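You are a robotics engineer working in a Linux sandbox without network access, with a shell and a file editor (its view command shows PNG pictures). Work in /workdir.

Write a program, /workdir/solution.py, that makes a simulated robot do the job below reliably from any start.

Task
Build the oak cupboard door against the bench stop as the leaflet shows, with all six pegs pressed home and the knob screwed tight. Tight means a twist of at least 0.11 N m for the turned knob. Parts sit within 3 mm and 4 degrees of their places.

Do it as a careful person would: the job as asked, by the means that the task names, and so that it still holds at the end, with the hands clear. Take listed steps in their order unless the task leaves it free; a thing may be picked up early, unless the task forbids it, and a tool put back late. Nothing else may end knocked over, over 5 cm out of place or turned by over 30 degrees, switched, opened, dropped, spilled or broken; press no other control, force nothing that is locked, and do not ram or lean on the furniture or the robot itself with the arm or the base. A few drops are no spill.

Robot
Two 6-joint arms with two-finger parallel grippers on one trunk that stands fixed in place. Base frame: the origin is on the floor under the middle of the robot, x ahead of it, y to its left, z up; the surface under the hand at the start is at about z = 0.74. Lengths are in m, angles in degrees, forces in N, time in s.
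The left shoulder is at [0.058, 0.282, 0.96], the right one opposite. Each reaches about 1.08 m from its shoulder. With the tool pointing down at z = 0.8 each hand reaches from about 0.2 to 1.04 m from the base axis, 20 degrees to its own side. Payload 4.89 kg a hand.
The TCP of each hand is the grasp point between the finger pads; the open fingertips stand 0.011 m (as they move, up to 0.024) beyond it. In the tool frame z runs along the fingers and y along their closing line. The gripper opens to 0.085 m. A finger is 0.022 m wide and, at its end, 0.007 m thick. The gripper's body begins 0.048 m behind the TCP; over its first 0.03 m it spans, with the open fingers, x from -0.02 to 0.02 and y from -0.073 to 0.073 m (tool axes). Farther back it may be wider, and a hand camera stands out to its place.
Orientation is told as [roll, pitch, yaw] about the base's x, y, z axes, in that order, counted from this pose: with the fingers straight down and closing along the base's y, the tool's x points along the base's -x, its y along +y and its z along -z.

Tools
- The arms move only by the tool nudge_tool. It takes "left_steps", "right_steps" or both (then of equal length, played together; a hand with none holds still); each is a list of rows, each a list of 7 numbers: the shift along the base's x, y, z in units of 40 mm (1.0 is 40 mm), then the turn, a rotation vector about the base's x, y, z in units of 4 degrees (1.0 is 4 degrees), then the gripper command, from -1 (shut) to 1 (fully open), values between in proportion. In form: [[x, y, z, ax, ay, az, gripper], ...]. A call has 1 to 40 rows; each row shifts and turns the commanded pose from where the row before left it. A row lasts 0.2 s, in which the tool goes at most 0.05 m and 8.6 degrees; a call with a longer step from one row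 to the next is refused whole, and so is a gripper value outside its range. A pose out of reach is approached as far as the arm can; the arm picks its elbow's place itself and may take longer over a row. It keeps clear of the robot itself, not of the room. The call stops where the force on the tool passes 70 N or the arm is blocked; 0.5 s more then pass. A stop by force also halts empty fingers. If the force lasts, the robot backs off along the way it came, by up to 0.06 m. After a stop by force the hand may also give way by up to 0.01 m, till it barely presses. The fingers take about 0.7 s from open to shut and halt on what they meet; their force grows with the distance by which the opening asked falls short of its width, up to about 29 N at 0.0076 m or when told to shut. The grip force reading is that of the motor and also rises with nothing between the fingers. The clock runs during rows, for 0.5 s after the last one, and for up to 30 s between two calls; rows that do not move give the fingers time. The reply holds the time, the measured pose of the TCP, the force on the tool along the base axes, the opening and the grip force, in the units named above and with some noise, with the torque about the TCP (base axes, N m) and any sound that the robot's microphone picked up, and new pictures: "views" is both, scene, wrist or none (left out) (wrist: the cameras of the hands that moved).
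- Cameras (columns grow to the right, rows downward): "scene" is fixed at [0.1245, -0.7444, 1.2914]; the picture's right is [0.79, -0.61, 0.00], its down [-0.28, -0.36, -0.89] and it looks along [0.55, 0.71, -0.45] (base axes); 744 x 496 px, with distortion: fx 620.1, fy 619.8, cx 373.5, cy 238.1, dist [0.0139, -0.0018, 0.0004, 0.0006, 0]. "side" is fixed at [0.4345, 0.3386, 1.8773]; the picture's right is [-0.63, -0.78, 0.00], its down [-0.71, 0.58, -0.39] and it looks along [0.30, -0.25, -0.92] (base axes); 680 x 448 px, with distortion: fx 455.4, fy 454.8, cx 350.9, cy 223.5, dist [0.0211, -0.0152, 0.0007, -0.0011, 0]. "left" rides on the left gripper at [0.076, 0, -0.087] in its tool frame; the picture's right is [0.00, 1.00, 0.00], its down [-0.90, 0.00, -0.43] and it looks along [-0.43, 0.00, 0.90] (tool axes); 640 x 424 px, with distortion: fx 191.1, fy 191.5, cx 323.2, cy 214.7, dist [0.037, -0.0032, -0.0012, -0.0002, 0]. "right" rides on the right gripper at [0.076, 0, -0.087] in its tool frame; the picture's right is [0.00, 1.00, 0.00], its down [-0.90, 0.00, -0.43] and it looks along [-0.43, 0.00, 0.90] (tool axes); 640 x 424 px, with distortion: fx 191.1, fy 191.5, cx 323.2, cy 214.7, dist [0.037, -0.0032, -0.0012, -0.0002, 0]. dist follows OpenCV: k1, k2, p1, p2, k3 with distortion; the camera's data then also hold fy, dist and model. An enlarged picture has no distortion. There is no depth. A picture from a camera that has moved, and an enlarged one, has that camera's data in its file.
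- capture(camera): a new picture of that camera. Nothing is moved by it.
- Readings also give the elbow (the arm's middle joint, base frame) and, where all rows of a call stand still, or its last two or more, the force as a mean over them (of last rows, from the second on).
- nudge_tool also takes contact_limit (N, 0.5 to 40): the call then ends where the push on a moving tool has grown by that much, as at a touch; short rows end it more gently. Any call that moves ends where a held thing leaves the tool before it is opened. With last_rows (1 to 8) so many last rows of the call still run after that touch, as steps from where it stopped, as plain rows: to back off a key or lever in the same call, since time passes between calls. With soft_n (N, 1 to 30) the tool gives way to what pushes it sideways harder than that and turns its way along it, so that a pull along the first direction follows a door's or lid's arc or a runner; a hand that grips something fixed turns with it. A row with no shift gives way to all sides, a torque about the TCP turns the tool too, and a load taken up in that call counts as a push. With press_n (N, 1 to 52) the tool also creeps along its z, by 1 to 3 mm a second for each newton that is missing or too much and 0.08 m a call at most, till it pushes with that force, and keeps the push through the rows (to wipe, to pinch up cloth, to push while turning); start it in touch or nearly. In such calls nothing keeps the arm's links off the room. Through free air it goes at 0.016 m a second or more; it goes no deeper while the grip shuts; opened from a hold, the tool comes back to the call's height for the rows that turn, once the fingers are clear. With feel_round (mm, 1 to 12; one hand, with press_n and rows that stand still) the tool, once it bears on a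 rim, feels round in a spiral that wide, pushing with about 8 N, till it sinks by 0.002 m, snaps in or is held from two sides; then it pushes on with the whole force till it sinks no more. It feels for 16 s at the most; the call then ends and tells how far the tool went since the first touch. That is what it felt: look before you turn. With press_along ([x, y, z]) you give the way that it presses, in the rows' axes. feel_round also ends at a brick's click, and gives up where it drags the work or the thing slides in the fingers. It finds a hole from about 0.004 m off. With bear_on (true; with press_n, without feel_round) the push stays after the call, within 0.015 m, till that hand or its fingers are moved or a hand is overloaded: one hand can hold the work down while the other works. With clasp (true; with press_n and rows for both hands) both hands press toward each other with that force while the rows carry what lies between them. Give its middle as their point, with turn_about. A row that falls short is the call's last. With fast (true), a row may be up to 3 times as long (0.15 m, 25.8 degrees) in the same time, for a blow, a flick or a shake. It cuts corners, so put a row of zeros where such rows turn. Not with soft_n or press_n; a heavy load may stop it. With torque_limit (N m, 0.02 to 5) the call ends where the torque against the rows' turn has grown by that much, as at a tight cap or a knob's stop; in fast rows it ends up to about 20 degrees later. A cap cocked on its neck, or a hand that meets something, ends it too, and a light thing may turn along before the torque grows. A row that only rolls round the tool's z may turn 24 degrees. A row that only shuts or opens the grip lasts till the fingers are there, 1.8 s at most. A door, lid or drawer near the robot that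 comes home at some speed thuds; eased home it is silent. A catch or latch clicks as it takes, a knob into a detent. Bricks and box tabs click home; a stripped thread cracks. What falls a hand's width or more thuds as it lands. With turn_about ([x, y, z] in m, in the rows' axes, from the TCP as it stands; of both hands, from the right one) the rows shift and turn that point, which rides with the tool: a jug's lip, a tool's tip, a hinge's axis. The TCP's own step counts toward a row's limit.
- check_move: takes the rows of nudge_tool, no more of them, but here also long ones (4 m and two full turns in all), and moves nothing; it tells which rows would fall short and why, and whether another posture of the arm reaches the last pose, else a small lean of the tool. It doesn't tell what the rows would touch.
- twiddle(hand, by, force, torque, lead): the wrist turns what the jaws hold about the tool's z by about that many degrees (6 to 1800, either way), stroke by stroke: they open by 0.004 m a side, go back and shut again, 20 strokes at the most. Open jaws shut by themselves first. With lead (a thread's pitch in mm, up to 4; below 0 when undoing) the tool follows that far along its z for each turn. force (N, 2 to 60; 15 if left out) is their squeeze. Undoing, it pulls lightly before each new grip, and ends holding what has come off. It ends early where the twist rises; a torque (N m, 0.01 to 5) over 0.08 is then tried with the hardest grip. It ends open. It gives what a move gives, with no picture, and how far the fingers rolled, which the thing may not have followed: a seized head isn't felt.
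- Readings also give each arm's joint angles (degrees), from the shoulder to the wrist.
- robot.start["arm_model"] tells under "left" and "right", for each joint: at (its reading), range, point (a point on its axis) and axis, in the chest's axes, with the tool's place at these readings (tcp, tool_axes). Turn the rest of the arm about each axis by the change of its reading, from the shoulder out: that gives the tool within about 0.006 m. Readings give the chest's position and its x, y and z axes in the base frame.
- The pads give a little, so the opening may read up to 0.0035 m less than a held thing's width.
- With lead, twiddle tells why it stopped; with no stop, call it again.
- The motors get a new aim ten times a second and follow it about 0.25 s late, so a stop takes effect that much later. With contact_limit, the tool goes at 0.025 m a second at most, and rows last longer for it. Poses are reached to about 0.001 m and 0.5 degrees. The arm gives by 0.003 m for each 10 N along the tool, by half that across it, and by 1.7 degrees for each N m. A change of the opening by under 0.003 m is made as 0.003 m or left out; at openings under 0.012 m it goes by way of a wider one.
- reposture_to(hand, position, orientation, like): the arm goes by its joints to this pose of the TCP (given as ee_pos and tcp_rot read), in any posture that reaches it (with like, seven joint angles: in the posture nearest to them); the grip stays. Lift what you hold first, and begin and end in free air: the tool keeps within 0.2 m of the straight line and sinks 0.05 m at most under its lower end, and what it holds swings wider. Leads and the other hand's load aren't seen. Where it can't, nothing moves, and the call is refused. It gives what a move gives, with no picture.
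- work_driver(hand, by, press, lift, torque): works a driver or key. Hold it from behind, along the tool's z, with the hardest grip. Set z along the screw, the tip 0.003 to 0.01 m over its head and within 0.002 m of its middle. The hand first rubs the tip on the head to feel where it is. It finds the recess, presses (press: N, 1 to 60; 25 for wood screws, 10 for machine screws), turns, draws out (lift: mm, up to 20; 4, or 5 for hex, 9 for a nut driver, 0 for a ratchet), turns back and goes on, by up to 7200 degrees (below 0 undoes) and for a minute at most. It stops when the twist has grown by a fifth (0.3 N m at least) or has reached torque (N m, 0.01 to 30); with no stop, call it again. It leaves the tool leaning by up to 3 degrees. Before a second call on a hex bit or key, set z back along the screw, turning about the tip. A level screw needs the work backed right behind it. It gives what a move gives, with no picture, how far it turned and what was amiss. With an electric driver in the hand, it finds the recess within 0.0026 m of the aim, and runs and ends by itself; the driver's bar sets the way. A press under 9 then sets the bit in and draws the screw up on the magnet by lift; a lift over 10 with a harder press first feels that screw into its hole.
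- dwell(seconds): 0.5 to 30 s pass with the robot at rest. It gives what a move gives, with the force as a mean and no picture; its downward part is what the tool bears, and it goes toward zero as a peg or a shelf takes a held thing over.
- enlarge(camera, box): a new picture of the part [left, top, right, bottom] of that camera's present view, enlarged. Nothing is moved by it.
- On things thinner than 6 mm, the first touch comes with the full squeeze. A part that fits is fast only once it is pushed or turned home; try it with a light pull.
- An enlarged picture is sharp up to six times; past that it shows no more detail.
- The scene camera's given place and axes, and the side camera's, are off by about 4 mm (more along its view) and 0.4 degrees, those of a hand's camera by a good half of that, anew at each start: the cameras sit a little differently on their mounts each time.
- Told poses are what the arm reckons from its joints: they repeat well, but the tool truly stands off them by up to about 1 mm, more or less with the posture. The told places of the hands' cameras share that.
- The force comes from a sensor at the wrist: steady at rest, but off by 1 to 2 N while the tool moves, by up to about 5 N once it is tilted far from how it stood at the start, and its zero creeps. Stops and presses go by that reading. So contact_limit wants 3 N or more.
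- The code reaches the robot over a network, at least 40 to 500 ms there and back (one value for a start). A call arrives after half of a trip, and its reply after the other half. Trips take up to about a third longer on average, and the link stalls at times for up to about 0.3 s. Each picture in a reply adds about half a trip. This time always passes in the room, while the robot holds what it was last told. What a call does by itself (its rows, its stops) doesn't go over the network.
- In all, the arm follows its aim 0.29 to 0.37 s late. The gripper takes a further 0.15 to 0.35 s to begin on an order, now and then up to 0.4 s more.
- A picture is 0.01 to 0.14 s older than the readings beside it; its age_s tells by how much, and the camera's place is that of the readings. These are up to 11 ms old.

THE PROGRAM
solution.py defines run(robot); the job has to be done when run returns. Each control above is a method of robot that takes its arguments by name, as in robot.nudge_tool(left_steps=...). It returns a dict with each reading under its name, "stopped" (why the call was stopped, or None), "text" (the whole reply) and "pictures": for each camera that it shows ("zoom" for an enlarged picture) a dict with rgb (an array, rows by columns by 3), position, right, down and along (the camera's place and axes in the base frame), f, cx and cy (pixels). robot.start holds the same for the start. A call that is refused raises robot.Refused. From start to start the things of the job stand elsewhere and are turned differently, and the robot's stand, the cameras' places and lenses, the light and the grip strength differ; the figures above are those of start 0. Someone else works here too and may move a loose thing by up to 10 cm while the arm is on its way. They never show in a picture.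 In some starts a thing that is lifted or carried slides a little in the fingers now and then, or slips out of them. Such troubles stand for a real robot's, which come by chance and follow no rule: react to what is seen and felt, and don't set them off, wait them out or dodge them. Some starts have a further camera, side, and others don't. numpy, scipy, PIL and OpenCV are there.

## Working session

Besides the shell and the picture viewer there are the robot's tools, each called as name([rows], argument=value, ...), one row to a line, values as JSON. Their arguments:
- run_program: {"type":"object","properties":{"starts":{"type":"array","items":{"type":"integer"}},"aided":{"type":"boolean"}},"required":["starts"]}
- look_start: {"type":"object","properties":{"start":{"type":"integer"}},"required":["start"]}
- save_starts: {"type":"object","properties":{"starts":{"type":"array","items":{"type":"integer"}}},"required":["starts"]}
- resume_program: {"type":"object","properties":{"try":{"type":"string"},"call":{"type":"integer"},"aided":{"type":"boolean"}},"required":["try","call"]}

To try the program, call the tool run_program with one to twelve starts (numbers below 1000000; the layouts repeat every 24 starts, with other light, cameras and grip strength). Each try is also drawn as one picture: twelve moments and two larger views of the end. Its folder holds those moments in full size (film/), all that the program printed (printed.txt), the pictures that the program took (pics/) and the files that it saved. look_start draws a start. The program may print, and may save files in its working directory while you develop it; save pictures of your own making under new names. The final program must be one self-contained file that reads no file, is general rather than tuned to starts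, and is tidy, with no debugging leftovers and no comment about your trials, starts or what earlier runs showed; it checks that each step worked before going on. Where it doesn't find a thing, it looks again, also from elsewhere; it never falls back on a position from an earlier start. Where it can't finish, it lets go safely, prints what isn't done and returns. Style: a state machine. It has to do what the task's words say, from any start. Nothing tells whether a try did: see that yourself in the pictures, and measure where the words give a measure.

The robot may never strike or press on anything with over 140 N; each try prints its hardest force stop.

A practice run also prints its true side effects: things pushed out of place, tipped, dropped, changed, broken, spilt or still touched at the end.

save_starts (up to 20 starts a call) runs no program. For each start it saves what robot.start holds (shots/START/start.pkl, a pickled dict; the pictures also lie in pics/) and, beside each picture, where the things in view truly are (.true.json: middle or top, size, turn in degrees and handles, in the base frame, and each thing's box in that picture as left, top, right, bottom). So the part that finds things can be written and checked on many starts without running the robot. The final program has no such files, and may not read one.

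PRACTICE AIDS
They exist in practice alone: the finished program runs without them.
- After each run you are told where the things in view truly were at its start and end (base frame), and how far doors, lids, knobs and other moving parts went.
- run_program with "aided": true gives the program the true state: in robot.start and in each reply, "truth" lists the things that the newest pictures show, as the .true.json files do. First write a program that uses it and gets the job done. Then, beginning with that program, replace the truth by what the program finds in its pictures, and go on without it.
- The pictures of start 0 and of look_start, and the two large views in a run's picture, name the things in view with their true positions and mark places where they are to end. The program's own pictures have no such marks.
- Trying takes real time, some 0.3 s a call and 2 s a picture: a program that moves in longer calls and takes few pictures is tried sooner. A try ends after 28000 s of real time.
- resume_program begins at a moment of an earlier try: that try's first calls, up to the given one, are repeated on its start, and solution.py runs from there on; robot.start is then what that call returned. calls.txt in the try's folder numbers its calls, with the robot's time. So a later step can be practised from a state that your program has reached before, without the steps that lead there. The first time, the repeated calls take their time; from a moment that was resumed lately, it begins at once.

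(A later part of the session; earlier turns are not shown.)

```bash
cd /workdir/dev; cat f_skills.py
```

```text
# ------------------------------------------------------------------ what the hands do
class Eyes:
    """Getting about, and looking."""

    def __init__(self, robot, scene, planner):
        self.robot, self.scene, self.planner, self.hands = robot, scene, planner, planner.hands
        self.holding = None                 # the grip, while a hand holds a part
        self.last_aim = None                # the hand and the aim of the latest errand

    def go(self, hand, aim, gap=FULL_GAP):
        """Parks the other hand and takes this one, with what it holds, to the aim."""
        self.park(*(other for other in self.hands if other is not hand))
        if self.holding:
            grip = self.holding
            hand.travel(self.planner.route(hand, aim, grip.width, grip.part, grip.held), 0.0)
        else:
            hand.travel(self.planner.route(hand, aim, gap), gap)

    def park(self, *hands):
        for hand in hands:
            if not hand.aim.near(hand.parking, 0.03, 10):
                hand.travel(self.planner.route(hand, hand.parking, min(hand.opening, FULL_GAP)), FULL_GAP)

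    def move_both(self, aims):
        rows = [hand.rows([aim], 0.22) for hand, aim in zip(self.hands, aims)]
        rows = [r + hand.still(max(map(len, rows)) + 2 - len(r)) for hand, r in zip(self.hands, rows)]
        reply = self.robot.nudge_tool(left_steps=rows[0], right_steps=rows[1], views="none")
        if any([hand.note(reply, r) for hand, r in zip(self.hands, rows)]):
            raise Trouble(reply["stopped"])

    def survey(self, shift):
        """Pictures of the whole bench from above the leaflet's height; the shift varies the viewpoints."""
        rows, views = [(0.6, 1.0, 0), (0.77, 1.0, 0), (0.89, 1.04, 12)], []
        for hand in self.hands:
            hand.opening = FULL_GAP
        for ys, order in (((0.14, -0.45), rows), ((0.45, -0.14), rows[::-1])):
            for x, z, tilt in order:
                self.move_both([Aim((x - abs(shift) / 2, y + shift, z), 0, tilt) for y in ys])
                views += [hand.enlarge((140, 0, 500, 238)) for hand in self.hands]
        self.move_both([hand.parking for hand in self.hands])
        return Survey(self.scene, views)

    def view_from(self, eyes, target, yaw=None, hands=None):
        """Takes a camera to the first of the eyes that it can reach; gives its hand, or None."""
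        for eye in eyes:
            hand, aim = self.planner.viewpoint(eye, target, yaw, hands)
            if hand:
                self.last_aim = hand, aim
                self.go(hand, aim)
                return hand
        return None

    def view_door(self, x, y, hands=None):
        """A picture of the door from above a point of it."""
        target = apply(self.scene.door, (x, y, THICK))
        eyes = [target + (-back, 0, 0.2) for back in (0, 0.03, 0.06, 0.1, 0.15)]
        hand = self.view_from(eyes, target, yaw_of(self.scene.door), hands)
        if not hand:
            raise Trouble("no hand gets over the door")
        return hand.look(apply(self.scene.door, cloud((min(x, 0) - 0.1, -0.16, 0), (0.05, 0.16, THICK), math.inf)))

    def calibrate(self, hand, stile):
        """Views the stile with the wrist turned and tilted in several ways."""
        aims, blocks = [], self.scene.blocks()
        for way in range(0, 360, 90):
            stations = [(0.17, 0, 0.11), (0.25, -25, 0.06), (0.18, 20, 0.17)]
            for height, tilt, back in stations[:2] if way % 180 else stations:
                eye = apply(stile.pose, (-back * heading(way)[0], 0, height))
                aim = hand.aim_for(Aim.placing(CAMERA_ON_TOOL[:3, 3], eye, yaw_of(stile.pose) + way, tilt).pose)
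                if hand.slack(aim) > 0 and self.planner.room(hand, aim, FULL_GAP, blocks) > 0.01:
                    aims.append(aim)
        views = []
        for aim in sorted(aims, key=lambda a: round(a.yaw)):
            self.go(hand, aim)
            views.append(hand.look_at(stile))
        hand.mount, hand.offset = np.zeros(6), np.zeros(3)
        fits = [(calibrate(hand, views, stile.shape, stile.pose @ flat(0, 0, flip, 0)), hand.mount)
                for flip in (0, 180) if len(views) >= 4]
        fit, hand.mount = max(fits, key=lambda pair: pair[0].share("hole"), default=(None, np.zeros(6)))
        if not fit or min(fit.share("hole"), fit.share("left", "right")) < 0.6:
            hand.mount = np.zeros(6)
            raise Trouble(f"the {hand.name} camera could not be calibrated")
        hand.offset[2] = BENCH - fit.pose[2, 3]
        stile.pose = flat(*fit.pose[:2, 3], yaw_of(fit.pose))

    def locate_hinge(self, hand):
        """Where this hand sees the hinge stile."""
        hinge = self.scene.hinge
        fit = Fit([self.view_door(WIDTH / 2, 0.04 * hand.side, [hand])], hinge.shape, hinge.pose, 0.008)
        if fit.share() < 0.45:
            raise Trouble("the hinge stile is not where it was")
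        return fit.pose

    def measure(self, hand, part):
        """Corrects the part's pose by a close look."""
        view = hand.look_at(part)
        fit = Fit([view], part.shown, part.pose, 0.006, part.freedom)
        redness = np.median(sample(view.redness, view.project(apply(fit.pose, part.shown.core))[None]))
        marks = max(map(fit.share, ("front", "back", "hole", "head")))
        if redness < part.shape.least_redness or min(fit.share(), marks) < (0.45 if part.askew else 0.55):
            raise Trouble(f"the {part.kind} is not where it was")
        part.pose = fit.pose

    def sees_groove(self, rail, side):
        """Whether that side of the rail has a groove: going down its face, a dark slot is
        followed by a lit lip. None if no camera gets a view of it."""
        eyes = [apply(rail.pose, (along, side * out, up))
                for out, up in ((0.13, 0.175), (0.11, 0.19), (0.17, 0.22)) for along in (0, -0.06, 0.06)]
        hand = self.view_from(eyes, apply(rail.pose, (0, 0, THICK)))
        if not hand:
            return None
        view = hand.look_at(rail)
        if Fit([view], rail.shape, rail.pose, 0.004).share() < 0.4:
            raise Trouble("the rail is not where it was")
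        along, height = np.meshgrid(np.arange(-0.05, 0.05, 0.001), np.arange(0.03, -0.008, -0.0005))
        face = apply(rail.pose, np.dstack([along, np.full_like(along, side * WIDTH / 2), height]))
        profile = np.median(sample(view.red, view.project(face)), 1)
        top = np.argmax(profile[:32] - profile[3:35]) + 2
        profile = profile[top + 8:top + 34]
        darkest = np.minimum.accumulate(profile)
        return bool(((profile - darkest) / (profile + darkest + 10)).max() > 0.12)

    def inspect(self, part, seat):
        """Measures the door from above, and counts the part as fitted if it lies in its seat."""
        scene = self.scene
        view = self.view_door(seat[0] - 0.025 * (part.kind == "rail"), 0.4 * seat[1])
        scene.refit([view])
        hidden_ends = part.kind == "board"
        fit = Fit([view], scene.uncovered(part), part.pose, 0.004,
                  (0.01, 0.01 * (not hidden_ends), 0, 0, 0, 5), scene.door[:3, :3])
        x, y, yaw = scene.in_door(fit.pose)
        if max(fit.share("left"), fit.share("right")) < 0.5:
            raise Trouble(f"the {part.kind} was not seen in the door")
        part.pose = fit.pose
        if abs(x - seat[0]) > 0.0017 or abs(y - seat[1]) > 0.003 + 0.003 * hidden_ends or abs(wrap(yaw - seat[2])) > 2.5:
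            raise Trouble(f"the {part.kind} is not home")
        part.fitted = True


class Hands(Eyes):
    """Handling the parts; each skill raises Trouble when its check fails."""

    def reach(self, grip):
        """Brings the open fingers round the part, after a closer look at it."""
        hand, part = grip.hand, grip.part
        self.last_aim = hand, grip.aim
        there = hand.aim.near(grip.aim, 0.008, 6) and hand.opening > grip.width + 0.005
        if not there:
            self.go(hand, grip.aim.raised(HOVER), grip.gap)
        self.measure(hand, part)
        aim = Aim.of(part.pose @ inverse(grip.held), grip.aim.yaw)
        if not aim.near(grip.aim, 0.012, 10):
            raise Trouble(f"the {part.kind} has moved")
        on_floor = part.kind == "peg" and abs(part.pose[2, 0]) < 0.8
        path = [aim.raised(HOVER - 0.01)] * (not there) + [aim.raised(-0.003 * on_floor)]
        touched = hand.feel(*path, limit=4)
        short = hand.aim.point[2] - aim.point[2]
        if touched and short > (0.007 if part.askew else 0.003):
            raise Trouble(f"something is in the way of the fingers at the {part.kind}")
        if on_floor:
            rise = (short + 0.001) * touched
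            part.pose = frame(rise * UP) @ part.pose
            hand.move(aim.raised(rise), still=2)

    def take(self, grip):
        """Grips the part; gives the grip as it turned out."""
        hand, part = grip.hand, grip.part
        self.reach(grip)
        hand.set_gap(0.0)
        if abs(hand.gap - grip.width) > 0.003:
            hand.set_gap(grip.gap)
            raise Trouble(f"the fingers missed the {part.kind}")
        x, _, z = apply(inverse(hand.pose), part.centre)
        self.holding = grip._replace(held=frame((x, grip.held[1, 3], z), grip.held[:3, :3]))
        return self.holding

    def release(self):
        grip, self.holding = self.holding, None
        grip.part.pose = grip.hand.pose @ grip.held
        grip.hand.set_gap(grip.gap)

    def fetch(self, carry, hover):
        """Takes the part to a little above its goal; gives the aim that brings it there."""
        grip = self.take(carry.grip)
        aim = Aim.of(carry.goal @ inverse(grip.held), carry.aim.yaw)
        self.go(grip.hand, aim.raised(hover))
        self.last_aim = grip.hand, aim
        if grip.hand.gap < grip.width - 0.006:
            raise Trouble(f"the {grip.part.kind} has slipped out")
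        return aim

    def lay(self, carry):
        """Lays the part on the bench."""
        hand, part = carry.grip.hand, carry.grip.part
        aim = self.fetch(carry, 0.03)
        if not hand.feel(aim.raised(-0.004), limit=4):
            hand.feel(aim.raised(-0.02), limit=4)
        if hand.aim.point[2] - aim.point[2] > 0.01:
            raise Trouble(f"the {part.kind} did not come down on the bench")
        self.release()
        if part.shape in ON_EDGE.values():
            hand.set_gap(0.04)
            raise Trouble(f"the {part.kind} was tipped onto its face and has to be looked for")
        part.pose = frame((*part.centre[:2], carry.goal[2, 3]), carry.goal[:3, :3])
        self.measure(hand, part)

    def let_go(self):
        """Puts down what is held, on free bench if it is in the air, and parks both hands."""
        grip = self.holding
        if grip and grip.hand.gap > 0.006:
            hand, part = grip.hand, grip.part
            part.pose = hand.pose @ grip.held
            height = part.points[:, 2].min() - BENCH
            if height > 0.003:
                blocks = self.scene.blocks(part)
                aims = (hand.aim.moved((*(pose[:2, 3] - part.centre[:2]), -height))
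                        for pose in self.planner.free_places(part, [part.pose[:3, :3]]))
                aim = next((a for a in aims if self.planner.strain(hand, a) < 1
                            and self.planner.tightness(hand, a, grip.gap, blocks) < 1), None)
                if aim:
                    self.go(hand, aim.raised(0.03))
                hand.feel(hand.aim.raised(-0.1), limit=4)
            self.release()
        self.holding = None
        self.park(*self.hands)

    def slide(self, part, seat, entry, end):
        """Slides the part along its lane to x = end, feeling for the opening that it meets at x = entry."""
        scene, (_, y, yaw) = self.scene, seat
        grips = [grip for grip in self.planner.grips(part) if part.kind == "rail" or abs(grip.aim.tilt) < 5]
        carry = self.planner.carry(grips, [scene.on_door(end, y, yaw)])
        if not carry:
            raise Trouble(f"no hand can slide the {part.kind}")
        grip = self.take(carry.grip)
        hand, x = grip.hand, scene.in_door(part.pose)[0]

        def aim(depth, aside):
            return Aim.of(scene.on_door(depth, y + aside, yaw) @ inverse(grip.held), carry.aim.yaw).raised(0.0003)

        for aside in (0, 0.0015, -0.0015, 0.003, -0.003):
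            if x < entry + 0.005:
                hand.move(aim(min(x, entry - 0.004), aside), speed=0.04, still=2)
            hand.feel(aim(end + 0.004 * (end == seat[0]), aside), limit=10)
            x = scene.in_door(hand.pose @ grip.held)[0]
            if x > entry + 0.005:
                break
        self.release()
        part.pose = flat(*part.centre[:2], yaw_of(part.pose))
        if x <= entry + 0.005:
            raise Trouble(f"the {part.kind} does not enter")

    def push(self, part, seat, gap):
        """Pushes the part towards the stop with the edges of both fingers, until it bears."""
        scene, x = self.scene, self.scene.in_door(part.pose)[0]
        edge, travel = (-FINGER_WIDE / 2, 0, finger_tip(gap)), seat[0] - x
        options = [(Aim.placing(edge, apply(scene.door, (seat[0] - WIDTH / 2, seat[1], 0.004 + 0.022 * heading(tilt)[1])),
                                yaw_of(scene.door), tilt).pose, 0.004 * tilt) for tilt in (0, 15, 25)]
        hand, home = self.planner.choose(options, gap, part)
        if not hand:
            raise Trouble(f"no hand can push the {part.kind}")
        self.last_aim, ahead = (hand, home), scene.door[:3, 0]
        behind = home.moved(-(travel + 0.007) * ahead)
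        self.go(hand, behind.raised(0.03), gap)
        if hand.feel(behind, limit=4):
            raise Trouble(f"something is in the way behind the {part.kind}")
        for force in (12, 30):
            hand.feel(home.moved(0.0012 * force * ahead), limit=force)
            short = (home.point - hand.aim.point) @ ahead
            if short < 0.0012:
                break
        part.pose = frame((travel - short) * ahead) @ part.pose
        hand.move(hand.aim.moved(-0.004 * ahead), speed=0.05, still=0)

    def straighten(self, rail, y):
        """Pinches a pegged rail's free tenon, which brings it to y."""
        point, yaw = apply(self.scene.door, (-RAIL_BODY - 0.018, y, 0.003)), yaw_of(self.scene.door)
        hand, aim = self.planner.choose([(Aim.touching(point, TENON_WIDE, yaw, 0).pose, 0)], 0.036, rail)
        if not hand:
            raise Trouble("no hand can straighten the rail")
        self.go(hand, aim.raised(0.03), 0.036)
        if hand.feel(aim, limit=4):
            raise Trouble("something is in the way at the tenon")
        hand.set_gap(0.0)
        hand.set_gap(0.036)

    def hover_over(self, carry, stile, height, most_turn):
        """Brings a peg or the knob over its goal on the stile; gives the aim for that goal. The
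        arm's errors change with its posture, so both are measured from the very posture of the work."""
        aim = self.fetch(carry, height)
        hand, part = self.holding.hand, self.holding.part
        part.pose = hand.pose @ self.holding.held
        view, axes = hand.look_at(part), hand.pose[:3, :3]
        starts = [nudged(part.pose, np.array([0, 0, 0, 0, twist, 0]), axes) for twist in (0, 10, -10)]
        held = max((Fit([view], IN_HAND[part.kind], pose, 0.005, IN_FINGERS, axes) for pose in starts), key=Fit.share)
        slid = np.subtract(*(apply(pose, (part.shape.foot, 0, 0)) for pose in (held.pose, part.pose)))
        turned = math.degrees(math.acos(min(held.pose[:3, 0] @ part.pose[:3, 0], 1)))
        if held.share() < 0.6 or turned > most_turn or length(slid) > 0.007:
            raise Trouble(f"the {part.kind} has slid in the fingers")
        if length(slid[:2]) < 0.0025:       # less than one picture can tell
            slid[:2] = 0
        seen = Fit([hand.look_at(stile)], stile.shape, stile.pose, 0.004, (0.003, 0.003, 0.002, 0, 0, 0.5))
        if seen.share() < 0.45:
            raise Trouble("the stile is not where it was")
        goal = carry.goal[:3, 3]
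        error = apply(seen.pose @ inverse(stile.pose), goal) - goal
        self.holding = self.holding._replace(held=inverse(hand.pose) @ frame(slid - error) @ part.pose)
        return aim.moved(error - slid)

    @staticmethod
    def find_way_in(hand, aim, enough, step):
        """Lowers a held thing to the aim, and then round it, until it gets within enough of its height."""
        for along, across in ((0, 0), (1, 0), (-1, 0), (0, 1), (0, -1), (2, 0), (-2, 0),
                              (1, 1), (-1, -1), (1, -1), (-1, 1), (3, 0), (-3, 0)):
            shifted = aim.moved(step * (along * heading(aim.yaw) + across * heading(aim.yaw + 90)))
            hand.move(shifted.raised(0.009), speed=0.05, still=2)
            hand.feel(shifted, limit=4)
            if hand.aim.point[2] - aim.point[2] < enough:
                return shifted
        raise Trouble("the way in was not found")

    def stand_peg(self, carry, stile, depth):
        """Stands a peg in its hole, that deep."""
        hand = carry.grip.hand
        aim = self.hover_over(carry, stile, depth + 0.012, 9)
        aim = self.find_way_in(hand, aim.raised(depth - 0.006), 0.0025, 0.002).raised(0.006 - depth)
        hand.feel(aim, limit=18)
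        if hand.aim.point[2] - aim.point[2] > depth - 0.008:
            raise Trouble("the peg is blocked in its hole")
        self.release()

    def touch_crown(self, part, point):
        """Lowers the shut fingertips onto a peg or the knob, whose crown belongs at the point."""
        options = [(Aim.touching(point, 0.0, yaw, tilt).pose, 0.01 * tilt)
                   for yaw in range(0, 360, 20) for tilt in (0, 15, 30)]
        hand, home = self.planner.choose(options, 0.0, part)
        if not hand:
            raise Trouble(f"no hand gets over the {part.kind}")
        self.last_aim = hand, home
        self.go(hand, home.raised(0.028), 0.0)
        if not hand.feel(home.raised(-0.007), limit=4) or hand.aim.point[2] - home.point[2] > 0.017:
            raise Trouble(f"the {part.kind} does not stand in its place")
        return hand, home

    def press_peg(self, peg, hole):
        """Presses the peg home; its snap and the height of its crown tell that it is."""
        hand, home = self.touch_crown(peg, (*hole[:2], PEG_HOME))
        for force in (38, 52):
            hand.play(hand.still(15), press_n=force, press_along=[0, 0, -1])
            proud, snapped = hand.aim.point[2] - home.point[2], hand.heard_snap
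            if snapped:
                break
        hand.move(home.raised(0.035), speed=0.1)
        peg.pose = upright((*hole[:2], PEG_HOME + proud + peg.shape.crown))
        if abs(proud) > (0.003 if snapped else 0.0016):
            raise Trouble("the peg does not go home")
        peg.fitted = True

    def start_knob(self, carry, stile):
        """Sets the knob on its stud and gives it a first turn; a light pull tells that it has caught."""
        hand, knob = carry.grip.hand, carry.grip.part
        aim = self.hover_over(carry, stile, 0.02, 5)
        weightless = hand.force[2]
        self.find_way_in(hand, aim.raised(0.003), 0.0044, 0.0015)
        pressed = hand.aim.raised(-0.002)
        hand.play(hand.rows([pressed, Aim(pressed.point, pressed.yaw - FIRST_TURN)], 0.1), torque_limit=0.15)
        rest = hand.aim
        hand.move(rest.raised(0.003), speed=0.02, still=3)
        caught = hand.force[2] < weightless - 1.6
        hand.move(rest, speed=0.02, still=2)
        if not caught:
            raise Trouble("the knob has not caught its thread")
        self.release()
        knob.pose, knob.fitted = upright(knob.centre), True

    def tighten(self, knob):
        """Screws the knob on for some turns; tells whether it has become tight."""
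        grips = [grip for grip in self.planner.grips(knob) if abs(grip.aim.tilt) < 1]
        if not grips:
            raise Trouble("no hand gets at the knob")
        hand = grips[0].hand
        self.reach(grips[0])
        reply = self.robot.twiddle(hand=hand.name, by=1800, force=15, torque=0.18, lead=1000 * THREAD_LEAD)
        stopped = hand.note(reply)
        hand.opening = hand.gap
        knob.pose = upright(knob.centre - THREAD_LEAD * reply.get("fingers rolled", 0) / 360 * UP)
        if stopped and "torque asked for" not in stopped:
            raise Trouble(stopped)
        return bool(stopped)

    def check_knob_down(self, knob, seat):
        """Feels the knob's height, since a thread that binds halfway is hard to turn as well."""
        hand, home = self.touch_crown(knob, (*knob.centre[:2], seat[2] - knob.shape.crown))
        proud = hand.aim.point[2] - home.point[2]
        hand.move(home.raised(0.035), speed=0.1)
        knob.pose = upright((*knob.centre[:2], seat[2] + proud))
        if proud > 0.0025:
            raise Trouble("the knob binds before it is down")
```

```bash
cd /workdir/dev; cat g_job.py
```

```text
# ------------------------------------------------------------------ the job
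class State(enum.Enum):
    SURVEY = "mapping the bench"
    CALIBRATE = "calibrating the cameras"
    MAP = "finding the parts"
    RAILS = "the rails in the hinge stile"
    HINGE_PEGS = "the pegs in the hinge stile"
    BOARDS = "the boards in their grooves"
    CLOSING_STILE = "the closing stile on the rails"
    CLOSING_PEGS = "the pegs in the closing stile"
    KNOB = "the knob screwed tight"
    SQUARE_UP = "the door against the stop"
    RECOVER = "letting go"
    GIVE_UP = "giving up"
    DONE = "done"


STEPS = [State.RAILS, State.HINGE_PEGS, State.BOARDS, State.CLOSING_STILE,
         State.CLOSING_PEGS, State.KNOB, State.SQUARE_UP]
LANES = (0.0, PITCH, -PITCH)
STILE_SEAT = (-RAIL_BODY - WIDTH / 2, 0.0, 90.0)
MOST_ACTIONS, MOST_TROUBLES, MOST_TROUBLES_IN_A_ROW = 250, 30, 8


class Job:
    """The state machine. A step's state does one action, chosen by where the parts lie, and
    names the next state; so a step can be taken up again from whatever a mishap leaves."""

    def __init__(self, robot):
        readings = dict(robot.start)
        self.refused, self.scene = robot.Refused, Scene()
        self.planner = Planner(self.scene, [Hand(robot, readings, name) for name in ("left", "right")])
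        self.hands = Hands(robot, self.scene, self.planner)
        self.step, self.pictures, self.lost_at = STEPS[0], None, None
        self.troubles = self.in_a_row = self.fruitless_looks = self.pinches = 0
        self.progress = 0

    def run(self):
        state = State.SURVEY
        for _ in range(MOST_ACTIONS):
            if state in (State.DONE, State.GIVE_UP):
                break
            if state in STEPS:
                self.step = state
            try:
                state = getattr(self, state.name.lower())()
            except (Trouble, self.refused) as trouble:
                print(f"{state.value}: {trouble}")
                state = self.after_trouble()
        if state is State.DONE:
            print("The door is built.")
        else:
            self.give_up()

    def after_trouble(self):
        fitted = sum(part.fitted for part in self.scene.parts)
        self.in_a_row = 1 if fitted > self.progress else self.in_a_row + 1
        self.troubles, self.progress = self.troubles + 1, max(fitted, self.progress)
        if self.hands.last_aim:
            self.planner.failed.append(self.hands.last_aim)
        if self.hands.holding:
            self.lost_at = self.hands.holding.hand.aim.point
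        self.hands.last_aim = None
        return State.GIVE_UP if self.troubles > MOST_TROUBLES or self.in_a_row > MOST_TROUBLES_IN_A_ROW else State.RECOVER

    def recover(self):
        if self.scene.sheet is not None:
            self.hands.let_go()
        return State.SURVEY

    def give_up(self):
        try:
            self.recover()
        except (Trouble, self.refused):
            for hand in self.planner.hands:
                hand.withdraw()
        print("Not done:", "; ".join(step.value for step in STEPS[STEPS.index(self.step):]))

    # -------------------------------------------------------------- seeing
    def survey(self):
        self.pictures = self.hands.survey((0, 0.06, -0.06)[(self.in_a_row // 2 + self.fruitless_looks) % 3])
        return State.CALIBRATE if self.scene.stop is None else State.MAP

    def calibrate(self):
        """Calibrates both cameras on the closing stile, and makes both hands agree on the hinge stile."""
        scene, (first, second) = self.scene, self.planner.hands
        self.pictures.find_fixtures()
        self.pictures.find_stiles()
        self.hands.calibrate(first, scene.loose("stile")[0])
        scene.hinge.pose = self.hands.locate_hinge(first)
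        self.hands.calibrate(second, scene.loose("stile")[0])
        second.offset[:2] = (scene.hinge.pose - self.hands.locate_hinge(second))[:2, 3]
        scene.stop = scene.door
        self.pictures.find_fixtures()
        return State.MAP

    def map(self):
        self.pictures.find_all(self.lost_at)
        missing = self.scene.missing()
        if missing and self.fruitless_looks < 2:
            print("Looking again for:", ", ".join(missing))
            self.fruitless_looks += 1
            self.hands.let_go()
            return State.SURVEY
        self.fruitless_looks = 0
        return self.step

    # -------------------------------------------------------------- moving parts about
    def lay_aside(self, part, useful=lambda: True):
        """Takes the part to a free place; if no grip fits, makes room round it."""
        carry = self.planner.lay_aside(part, self.planner.grips(part), useful)
        others = sorted((other for other in self.scene.loose() if other is not part), key=part.distance)
        for other in others[:3]:
            if not carry and part.distance(other) < 0.04:
                carry = self.planner.lay_aside(other, self.planner.grips(other))
        if not carry:
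            raise Trouble(f"no hand gets at the {part.kind}")
        self.hands.lay(carry)

    def in_the_way(self, part, y, half_width):
        """The loose parts in a lane of the door, and those that lie askew anywhere."""
        lane = Block(self.scene.door, (-DOOR_DEEP, y - half_width, 0), (WIDTH, y + half_width, 0.1))
        return [other for other in self.scene.loose()
                if other is not part and (other.askew or lane.distance(other.points).min() < 0)]

    def best_carry(self, parts, goals, suits=None):
        """The best carry of one of the parts to one of the goals. If there is none, a part is
        moved to where it is handier, and the step has to ask again."""
        if not parts:
            raise Trouble("a part for this step was not found")

        def plan(part):
            return self.planner.carry(self.planner.grips(part), goals(part), suits)

        carry = min(filter(None, map(plan, parts)), key=lambda c: c.cost, default=None)
        if not carry:
            part = max(parts, key=lambda p: bool(self.planner.grips(p)))
            self.lay_aside(part, lambda: plan(part))
        return carry

    def line_up(self, seats, start, half_width):
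        """Works towards having one of the parts in a clear lane before one of its seats
        (x, y, yaw in the door's frame). Gives that part and seat once it is so."""
        scene = self.scene
        if not seats:
            raise Trouble("a part for this step was not found")

        def lined_up(part, seat):
            x, y, yaw = scene.in_door(part.pose)
            return (not part.askew and start - 0.015 < x < seat[0] + 0.005
                    and abs(y - seat[1]) < 0.012 and abs(wrap(yaw - seat[2])) < 8)

        options = [(part, seat, self.in_the_way(part, seat[1], half_width)) for part, seat in seats]
        part, seat, blockers = min(options, key=lambda o: (not lined_up(*o[:2]), len(o[2])))
        if blockers:
            self.lay_aside(max(blockers, key=lambda p: (p.points[:, 2].max() * p.askew, bool(self.planner.grips(p)))))
        elif lined_up(part, seat):
            return part, seat
        else:
            free = [(part, seat) for part, seat, blockers in options if not blockers]
            carry = self.best_carry(list(dict(free)),
                                    lambda p: [scene.on_door(start, *seat[1:]) for part, seat in free if part is p])
            if carry:
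                self.hands.lay(carry)
        return None, None

    # -------------------------------------------------------------- the leaflet's steps
    def rails(self):
        scene = self.scene
        taken = [round(scene.in_door(rail.pose)[1] / PITCH) * PITCH for rail in scene.fitted("rail")]
        if len(taken) == len(LANES):
            return State.HINGE_PEGS
        for rail, side in itertools.product(scene.loose("rail"), (1, -1)):
            if side not in rail.grooves:
                seen = None if rail.askew else self.hands.sees_groove(rail, side)
                if seen is None:
                    self.lay_aside(rail)
                    rail.grooves = {}
                else:
                    rail.grooves[side] = seen
                return State.RAILS
        # A groove has to face each neighbouring lane, and no other way.
        seats = [(rail, (-RAIL_BODY / 2, y, yaw)) for rail in scene.loose("rail")
                 for y in LANES if y not in taken for yaw, left in ((0, 1), (180, -1))
                 if (rail.grooves[left], rail.grooves[-left]) == (y <= 0, y >= 0)]
        if len({rail for rail, _ in seats}) < len(scene.loose("rail")) or (
                not scene.missing()["rail"] and len({seat[1] for _, seat in seats}) + len(taken) < len(LANES)):
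            for rail in scene.loose("rail"):
                rail.grooves = {}
            raise Trouble("the grooves that were seen do not add up")
        rail, seat = self.line_up(seats, -0.11, 0.05)
        if rail:
            self.hands.slide(rail, seat, -RAIL_LEN / 2, seat[0])
            self.hands.inspect(rail, seat)
        return State.RAILS

    def peg(self, stile):
        """One action on the stile's pegs; tells whether all three are home."""
        scene, depth = self.scene, 0.013
        holes = [apply(stile.pose, (k * PITCH, HOLE_IN - WIDTH / 2, THICK)) for k in (0, 1, -1)]

        def stands_in(peg, hole):
            return length((peg.centre - hole)[:2]) < 0.005 and peg.pose[2, 0] < -0.9

        holes = [hole for hole in holes if not any(stands_in(peg, hole) for peg in scene.fitted("peg"))]
        for peg, hole in itertools.product(scene.loose("peg"), holes):
            if stands_in(peg, hole):
                self.hands.press_peg(peg, hole)
                return False
        if holes:
            goals = [upright(holes[0] + (SHAPES["peg"].foot - depth) * UP, spin) for spin in range(0, 360, 20)]
            carry = self.best_carry(scene.loose("peg"), lambda peg: goals)
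            if carry:
                self.hands.stand_peg(carry, stile, depth)
        return not holes

    def hinge_pegs(self):
        return State.BOARDS if self.peg(self.scene.hinge) else State.HINGE_PEGS

    def boards(self):
        scene = self.scene
        rails = sorted(scene.tenon_places())
        counts = [sum(scene.in_door(board.pose)[1] * side > 0 for board in scene.fitted("board")) for side in (-1, 1)]
        row = min(counts)
        if row == 3:
            return State.CLOSING_STILE
        seats = [(board, (-WIDTH * (row + 0.5), (rails[bay] + rails[bay + 1]) / 2, yaw))
                 for board in scene.loose("board") for bay in (0, 1) if counts[bay] == row for yaw in (90, -90)]
        board, seat = self.line_up(seats, -0.175, 0.055)
        entry = -RAIL_BODY - WIDTH / 2
        if board and scene.in_door(board.pose)[0] < entry + 0.005:
            self.hands.slide(board, seat, entry, min(seat[0] - 0.024, -0.07))
        elif board:
            self.hands.push(board, seat, 0.03)
            self.hands.inspect(board, (seat[0], math.copysign(PITCH / 2, seat[1]), seat[2]))
        return State.BOARDS

    def closing_stile(self):
        scene = self.scene
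        if len(scene.fitted("stile")) == 2:
            return State.CLOSING_PEGS
        errors = np.array([wrap(y, PITCH) for y in scene.tenon_places()])
        entry = WIDTH / -2 - (RAIL_LEN + RAIL_BODY) / 2
        stile, seat = self.line_up([(stile, (STILE_SEAT[0], (errors.min() + errors.max()) / 2, 90))
                                    for stile in scene.loose("stile")], -0.18, 0.155)
        if stile and scene.in_door(stile.pose)[0] > entry + 0.005:
            self.hands.push(stile, STILE_SEAT, FULL_GAP)
            self.hands.inspect(stile, STILE_SEAT)
        elif stile and np.ptp(errors) > 0.0016 and self.pinches < 3 + 2 * self.in_a_row:
            worst, self.pinches = np.argmax(np.abs(errors - np.median(errors))), self.pinches + 1
            y = scene.tenon_places()[worst] - errors[worst] + np.median(errors)
            self.hands.straighten(scene.fitted("rail")[worst], y)
            scene.refit([self.hands.view_door(-0.1, 0)])
        elif stile:
            self.hands.slide(stile, seat, entry, entry + 0.009)
        return State.CLOSING_STILE

    @property
    def front_stile(self):
        return next(stile for stile in self.scene.fitted("stile") if stile is not self.scene.hinge)

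    def closing_pegs(self):
        return State.KNOB if self.peg(self.front_stile) else State.CLOSING_PEGS

    def knob(self):
        seat = apply(self.front_stile.pose, (STUD_AT, 0, THICK + SHAPES["knob"].foot))
        for knob in self.scene.fitted("knob"):
            if not self.hands.tighten(knob):
                return State.KNOB
            self.hands.check_knob_down(knob, seat)
            return State.SQUARE_UP

        def suits(grip, aim):
            return abs(aim.tilt) + abs(aim.lean) < 2 and grip.hand.slack(Aim(aim.point, aim.yaw - FIRST_TURN)) > 0

        goals = [upright(seat, spin) for spin in range(0, 360, 20)]
        carry = self.best_carry(self.scene.loose("knob"), lambda knob: goals, suits)
        if carry:
            self.hands.start_knob(carry, self.front_stile)
        return State.KNOB

    def square_up(self):
        """Pushes the finished door against the stop, looks it over and takes the hands away."""
        scene, stile = self.scene, self.front_stile
        self.hands.push(stile, STILE_SEAT, 0.05)
        self.hands.inspect(stile, STILE_SEAT)
        x, y, yaw = scene.in_door(scene.stop)
        if x > 0.0015 or abs(y) > 0.0025 or abs(yaw) > 1:
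            raise Trouble("the door does not lie against the stop")
        self.hands.let_go()
        return State.DONE


def run(robot):
    Job(robot).run()
```

```bash
cd /workdir/dev; cat b_view.py
```

```text
# ------------------------------------------------------------------ pictures
FULL_GAP = 0.085
FINGER_WIDE, FINGER_THICK = 0.022, 0.007


def finger_tip(gap):
    """How far the fingertips stand beyond the TCP at this opening."""
    return math.sqrt(0.058 ** 2 - (gap / 2 - 0.006) ** 2) - 0.0341


class View:
    """A picture of a hand camera; its pose follows that camera's calibration."""

    def __init__(self, picture, hand):
        self.rgb = np.asarray(picture["rgb"], np.uint8)
        self.f = float(picture["f"])
        self.centre = np.array([picture["cx"], picture["cy"]], float)
        axes = np.stack([picture["right"], picture["down"], picture["along"]], 1)
        self.told = frame(picture["position"], Rotation.from_matrix(axes).as_matrix())
        self.hand, self.told_tool, self.gap = hand, hand.told_pose, hand.gap

    @property
    def pose(self):
        return frame(self.hand.offset) @ nudged(self.told, self.hand.mount)

    @property
    def tool(self):
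        return frame(self.hand.offset) @ self.told_tool

    @property
    def eye(self):
        return self.pose[:3, 3]

    def red(self):
        return cv2.GaussianBlur(self.rgb[..., 0].astype(np.float32), (0, 0), 0.8)

    def tint(self):
        """Two measures of colour that shading leaves alone: how purple and how warm."""
        r, g, b = cv2.split(np.log(cv2.GaussianBlur(self.rgb.astype(np.float32), (0, 0), 1.0) + 4))
        return np.dstack([r + b - 2 * g, r - b])

    def redness(self):
        """About 150 on the walnut of pegs and knob, 100 on oak and 0 on the bench."""
        return 200 * (self.tint - self.hand.bench_tint).sum(-1)

    def shade(self):
        """Like redness, but higher where it is dark: walnut in the gripper's shadow has no colour."""
        light = cv2.GaussianBlur(self.rgb[..., 1].astype(np.float32), (0, 0), 0.8) / self.hand.bench_light
        return np.maximum(self.redness - 70 * np.log(np.maximum(light, 0.5)), 700 * (0.62 - np.maximum(light, 0.3)))

    def materials(self):
        """Masks of the bench, the lit upper faces of oak, walnut and white paper."""
        purple, warm = cv2.split(self.tint - self.hand.bench_tint)
        bench = (np.abs(purple) < 0.11) & (np.abs(warm) < 0.2) & (self.red > 20)
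        light = self.red / np.median(self.red[bench] if bench.any() else self.red)
        masks = {"bench": bench,
                 "oak": (warm > 0.3) & (purple < 0.16) & (light > 1.55),
                 "walnut": (purple > 0.1) & (self.redness > 118) & (light < 1.9) & (self.red > 25),
                 "paper": (purple > 0.11) & (np.abs(warm) < 0.25) & (light > 1.45)}
        return {name: mask.astype(np.float32) for name, mask in masks.items()}

    def project(self, points):
        local = apply(inverse(self.pose), points)
        return self.f * local[..., :2] / np.maximum(local[..., 2:], 1e-3) + self.centre

    def inside(self, pixels, margin=2):
        rows, columns = self.rgb.shape[:2]
        return ((pixels[..., 0] > margin) & (pixels[..., 0] < columns - 1 - margin)
                & (pixels[..., 1] > margin) & (pixels[..., 1] < rows - 1 - margin))

    def behind_gripper(self, points):
        to_tool = inverse(self.tool)
        local, eye = apply(to_tool, points), apply(to_tool, self.eye)
        hidden = np.zeros(local.shape[:-1], bool)
        for x in (0.0125, 0.0, -0.0125):
            share = (eye[0] - x) / np.maximum(eye[0] - local[..., 0], 1e-6)
            out = np.abs(eye[1] + share * (local[..., 1] - eye[1])) - self.gap / 2
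            up = finger_tip(self.gap) - (eye[2] + share * (local[..., 2] - eye[2]))
            finger = (up > -0.002) & (out > -0.002) & (out < 0.010 + 1.5 * np.maximum(up - 0.012, 0))
            hidden |= (share < 1) & (finger | (up > np.where(out > -0.002, 0.035, 0.05)))
        return hidden


def sample(image, pixels):
    """The image's values at a table of pixels."""
    return cv2.remap(image, np.clip(pixels, -9, 9999).astype(np.float32), None, cv2.INTER_LINEAR,
                     borderMode=cv2.BORDER_REPLICATE)


def paint(image, pixels, value):
    """Fills the convex hull of the pixels."""
    corners = cv2.convexHull(np.round(np.clip(pixels, -9999, 9999) * 16).astype(np.int32))
    cv2.fillConvexPoly(image, corners, value, shift=4)


class Outline:
    """Named points on a part's edges, with each edge's direction and its way to the dark side."""

    def __init__(self, points, tangents, normals, names):
        self.points = np.array(points, float)
        self.tangents = np.broadcast_to(tangents, self.points.shape)
        self.normals = np.broadcast_to(normals, self.points.shape)
        self.names = np.broadcast_to(names, len(self.points))

    def arrays(self):
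        return self.points, self.tangents, self.normals, self.names

    def __add__(self, other):
        return Outline(*map(np.concatenate, zip(self.arrays(), other.arrays())))

    def where(self, keep):
        return Outline(*(a[keep] for a in self.arrays()))


def edge(name, start, end, z, step=0.0015):
    """A straight level edge; the bright face lies to its left."""
    start, end = np.array([*start, z]), np.array([*end, z])
    count = max(4, int(length(end - start) / step))
    tangent = unit(end - start)
    return Outline(np.linspace(start, end, count + 2)[1:-1], tangent, np.cross(tangent, UP), name)


def ring(name, u, v, z, radius, sign):
    ways = np.array([heading(a) for a in range(0, 360, 15)])
    return Outline(np.array([u, v, z]) + radius * ways, np.cross(UP, ways), sign * ways, name)


def long_sides(span, width=WIDTH, z=THICK, step=0.003):
    u, v = span / 2, width / 2
    return edge("right", (-u, -v), (u, -v), z, step) + edge("left", (u, v), (-u, v), z, step)


def ends(span, width=WIDTH, z=THICK):
    u, v = span / 2, width / 2
    return edge("front", (u, -v), (u, v), z) + edge("back", (-u, v), (-u, -v), z)


class Oak:
    """The shape of an oak part: its x runs along it, from its middle on the bench."""
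    layer, material, blur, least_redness = "red", "oak", 0.0006, 50

    def __init__(self, body, width, height, edges, extra=(), holes=(), hole_top=THICK):
        self.body, self.width, self.height, self.rim = body, width, height, edges
        self.edges = sum((ring("hole", u, v, hole_top, HOLE_R, -1) for u, v in holes), edges)
        self.boxes = [((-body / 2, -width / 2, 0), (body / 2, width / 2, height)), *extra]
        self.points = np.concatenate([cloud(low, high, 0.012) for low, high in self.boxes])
        self.core = cloud((0.01 - body / 2, -0.004, height), (body / 2 - 0.01, 0.004, height), 0.01)

    def outline(self, eye):
        """The edges that the part's own body does not hide from the eye."""
        points = self.edges.points
        rise = (self.height - points[:, 2]) / (eye[2] - points[:, 2])
        crossing = points + rise[:, None] * (eye - points)
        return self.edges.where((points[:, 2] > self.height - 0.002)
                                | (np.abs(crossing[:, 0]) > self.body / 2 + 0.001))


class Turned:
    """The shape of a peg or the knob: its x runs from the middle of its head to its foot."""
    material, blur, least_redness = "walnut", 0.0009, 110

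    def __init__(self, layer="redness", **profiles):
        self.layer = layer
        ways = np.roll([heading(a) for a in range(0, 360, 12)], 1, axis=1)
        self.pieces = {name: np.concatenate([(x, 0, 0) + r * ways for x, r in profile])
                       for name, profile in profiles.items()}
        self.points = np.concatenate(list(self.pieces.values()))[::3]
        self.boxes = [(points.min(0), points.max(0)) for points in self.pieces.values()]
        self.crown, self.foot = self.points[:, 0].min(), self.points[:, 0].max()
        self.width = 2 * max(r for _, r in profiles["head"])
        self.core = np.linspace((self.crown + 0.004, 0, 0), (self.foot - 0.006, 0, 0), 8)
        self.rim = self.outline(UP)

    def outline(self, eye):
        """The silhouette from the eye."""
        screen = np.linalg.svd(eye[None])[2][1:].T

        def shown(points):
            return (1e3 * (points - eye) @ screen / ((eye - points) @ unit(eye))[:, None]).astype(np.float32)

        hulls = {name: points[cv2.convexHull(shown(points), returnPoints=False)[:, 0]]
                 for name, points in self.pieces.items()}
        parts = []
        for name, hull in hulls.items():
            loop = np.vstack([hull, hull[:1]])
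            run = np.r_[0, np.cumsum(length(np.diff(shown(loop), axis=0)))]
            steps = np.linspace(0, run[-1], 60, endpoint=False)
            points = np.stack([np.interp(steps, run, loop[:, k]) for k in range(3)], 1)
            tangents = unit(np.roll(points, -1, 0) - np.roll(points, 1, 0))
            normals = unit(np.cross(tangents, points - eye))
            normals *= np.sign(np.sum(normals * (points - hull.mean(0)), 1))[:, None]
            others = [shown(h) for key, h in hulls.items() if key != name]
            free = [all(cv2.pointPolygonTest(h, p.tolist(), True) < -6 for h in others) for p in shown(points)]
            parts.append(Outline(points, tangents, normals, name).where(free))
        return sum(parts[1:], parts[0])


def tongues(span, wide, low=THICK - TENON_TOP, high=TENON_TOP):
    return [((-span / 2, -wide / 2, low), (span / 2, wide / 2, high))]


def on_edge(body, span, wide):
    """The shape of a rail or board that stands on a long side."""
    top = (WIDTH + wide) / 2
    return Oak(body, THICK, WIDTH, long_sides(body - 0.004, THICK, WIDTH) + ends(span, 0.006, top),
               tongues(span, 0.007, WIDTH - top, top))


PEG_PROFILE = {"head": [(-0.008, 0.0047), (-0.0065, 0.0066), (0.008, 0.0066)],
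               "stem": [(0.008, 0.0042), (0.023, 0.0042), (0.028, 0.0024)]}
KNOB_PROFILE = {"head": [(-0.0093, 0.004), (-0.008, 0.0088), (-0.004, 0.0138), (0.0034, 0.0138), (0.01, 0.0074)],
                "stem": [(0.01, 0.0074), (0.02, 0.0074)]}
SHAPES = {
    # A stile's mortises open to its right side.
    "stile": Oak(STILE_LEN, WIDTH, THICK, long_sides(STILE_LEN, step=0.005) + ends(STILE_LEN),
                 [((STUD_AT - 0.003, -0.003, THICK), (STUD_AT + 0.003, 0.003, THICK + 0.009))],
                 [(k * PITCH, HOLE_IN - WIDTH / 2) for k in (-1, 0, 1)]),
    "rack": Oak(RACK_LEN, RACK_WIDE, 0.023,
                long_sides(RACK_LEN, RACK_WIDE, 0.023) + ends(RACK_LEN, RACK_WIDE, 0.023)),
    "rail": Oak(RAIL_BODY, WIDTH, THICK, long_sides(RAIL_BODY) + ends(RAIL_LEN, TENON_WIDE - 0.005, TENON_TOP),
                tongues(RAIL_LEN, TENON_WIDE), [(k * (RAIL_BODY / 2 + HOLE_IN), 0) for k in (-1, 1)], TENON_TOP),
    "board": Oak(BOARD_BODY, WIDTH, THICK, long_sides(BOARD_BODY - 0.003, WIDTH - 0.001, THICK - 0.0005, 0.002)
                 + ends(BOARD_LEN, WIDTH - 0.006, TENON_TOP), tongues(BOARD_LEN, WIDTH)),
    "peg": Turned(**PEG_PROFILE),
    "knob": Turned(**KNOB_PROFILE),
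}
PEG_HEAD = Turned(head=PEG_PROFILE["head"])
IN_HAND = {"peg": Turned("shade", **PEG_PROFILE), "knob": Turned("shade", **KNOB_PROFILE)}
ON_EDGE = {"rail": on_edge(RAIL_BODY, RAIL_LEN, TENON_WIDE), "board": on_edge(BOARD_BODY, BOARD_LEN, WIDTH)}


class Edges:
    """For each point of a shape's outline, the nearby pixel where the picture drops most."""

    def __init__(self, view, shape, pose, reach):
        outline = shape.outline(apply(inverse(pose), view.eye))
        points = apply(pose, outline.points)
        at = view.project(points)
        shown = view.inside(at, 4) & ~view.behind_gripper(points)
        self.view, self.outline = view, outline.where(shown)
        points, at = points[shown], at[shown]
        tangent = unit(view.project(points + 1e-4 * self.outline.tangents @ pose[:3, :3].T) - at)
        outward = (view.project(points + 1e-4 * self.outline.normals @ pose[:3, :3].T) - at) / 1e-4
        across = tangent[:, ::-1] * (1, -1)
        stretch = np.sum(outward * across, 1)
        self.across, self.stretch = across * np.sign(stretch)[:, None], np.abs(stretch) + 1e-6
        self.pixel, self.good = at, np.zeros(len(at), bool)
        if len(at):
            self.search(getattr(view, shape.layer), tangent, np.clip(reach * self.stretch, 2.5, 80))

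    def search(self, image, tangent, span):
        steps = np.arange(-2 * math.ceil(span.max()) - 4, 2 * math.ceil(span.max()) + 5) / 2
        line = self.pixel[:, None] + steps[None, :, None] * self.across[:, None]
        profile = sum(sample(image, line + k * tangent[:, None]) for k in (-1, 0, 1)) / 3
        drop = -ndimage.gaussian_filter1d(profile, 1.5, axis=1, order=1)
        near = np.abs(steps)[None] / span[:, None]
        crest = (near <= 1) & (drop >= ndimage.maximum_filter1d(drop, 3, axis=1)) & self.view.inside(line)
        score = drop * (1 - 0.35 * near ** 2) * crest
        best, index = np.clip(score.argmax(1), 1, len(steps) - 2), np.arange(len(span))
        before, peak, after = (drop[index, best + k] for k in (-1, 0, 1))
        fraction = 0.5 * (before - after) / np.minimum(before - 2 * peak + after, -1e-6)
        inner = profile[index, np.maximum(best - 6, 0)]
        self.good = crest[index, best] & (peak > 0.8 + 0.012 * inner)
        self.pixel = self.pixel + (steps[best] + 0.5 * np.clip(fraction, -1, 1))[:, None] * self.across

    def misfit(self, pose):
        """How far each outline point lies from its edge in the picture, in metres."""
        at = self.view.project(apply(pose, self.outline.points))
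        return np.sum((at - self.pixel) * self.across, 1) / self.stretch


def robust_solve(residuals, spread, scale, start):
    """Least squares that ignores outliers; an unknown with a spread of 0 stays as it is."""
    spread, x = np.asarray(spread, float), np.array(start, float)
    free = np.flatnonzero(spread)
    for _ in range(5):
        r = residuals(x)
        jacobian = np.stack([(residuals(x + 1e-3 * spread * np.eye(len(x))[k]) - r) / 1e-3
                             for k in free], 1)
        weight = 1 / (1 + (r / scale) ** 2) ** 2 / scale ** 2
        normal = jacobian.T @ (jacobian * weight[:, None]) + np.eye(len(free))
        slope = jacobian.T @ (r * weight) + x[free] / spread[free]
        x[free] -= np.linalg.solve(normal, slope) * spread[free]
    return x


LEVEL = (0.01, 0.01, 0, 0, 0, 10)
ANY_WAY = (0.005, 0.005, 0.003, 5, 5, 5)
IN_FINGERS = (0.001, 0.0003, 0.001, 1, 10, 1)


class Fit:
    """A shape moved onto the edges in the pictures, and how much of it matches there."""

    def __init__(self, views, shape, pose, reach=0.005, spread=LEVEL, axes=np.eye(3)):
        change = np.zeros(6)
        for limit in (reach, reach, max(reach / 2, 0.0015), 0.0015, 0.0015):
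            found = [Edges(view, shape, nudged(pose, change, axes), limit) for view in views]
            if sum(f.good.sum() for f in found) < 10:
                break
            change = robust_solve(
                lambda x: np.concatenate([f.misfit(nudged(pose, x, axes))[f.good] for f in found]),
                spread, limit / 2, change)
        self.shape, self.pose = shape, nudged(pose, change, axes)
        self.names = np.concatenate([f.outline.names for f in found])
        self.hit = np.concatenate([
            f.good & (np.abs(f.misfit(self.pose)) < np.maximum(shape.blur, 1.2 / f.stretch)) for f in found])

    def share(self, *names):
        chosen = np.isin(self.names, names) if names else np.ones(len(self.names), bool)
        return float(self.hit[chosen].mean()) if chosen.sum() >= 4 else 0.0


def calibrate(hand, views, shape, pose):
    """Finds how the hand's camera is mounted, from views of one part; gives that part's fit."""
    change = np.r_[hand.mount, np.zeros(6)]

    def misfits(x):
        hand.mount = x[:6]
        return np.concatenate([f.misfit(nudged(pose, x[6:]))[f.good] for f in found])

    for reach in (0.009, 0.007, 0.004, 0.002, 0.001):
        found = [Edges(view, shape, nudged(pose, change[6:]), reach) for view in views]
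        change = robust_solve(misfits, (0.005,) * 3 + (0.5,) * 3 + (0.02, 0.02, 0.003, 0, 0, 5), reach / 2, change)
        hand.mount = change[:6]
    return Fit(views, shape, nudged(pose, change[6:]), 0.0015)
```

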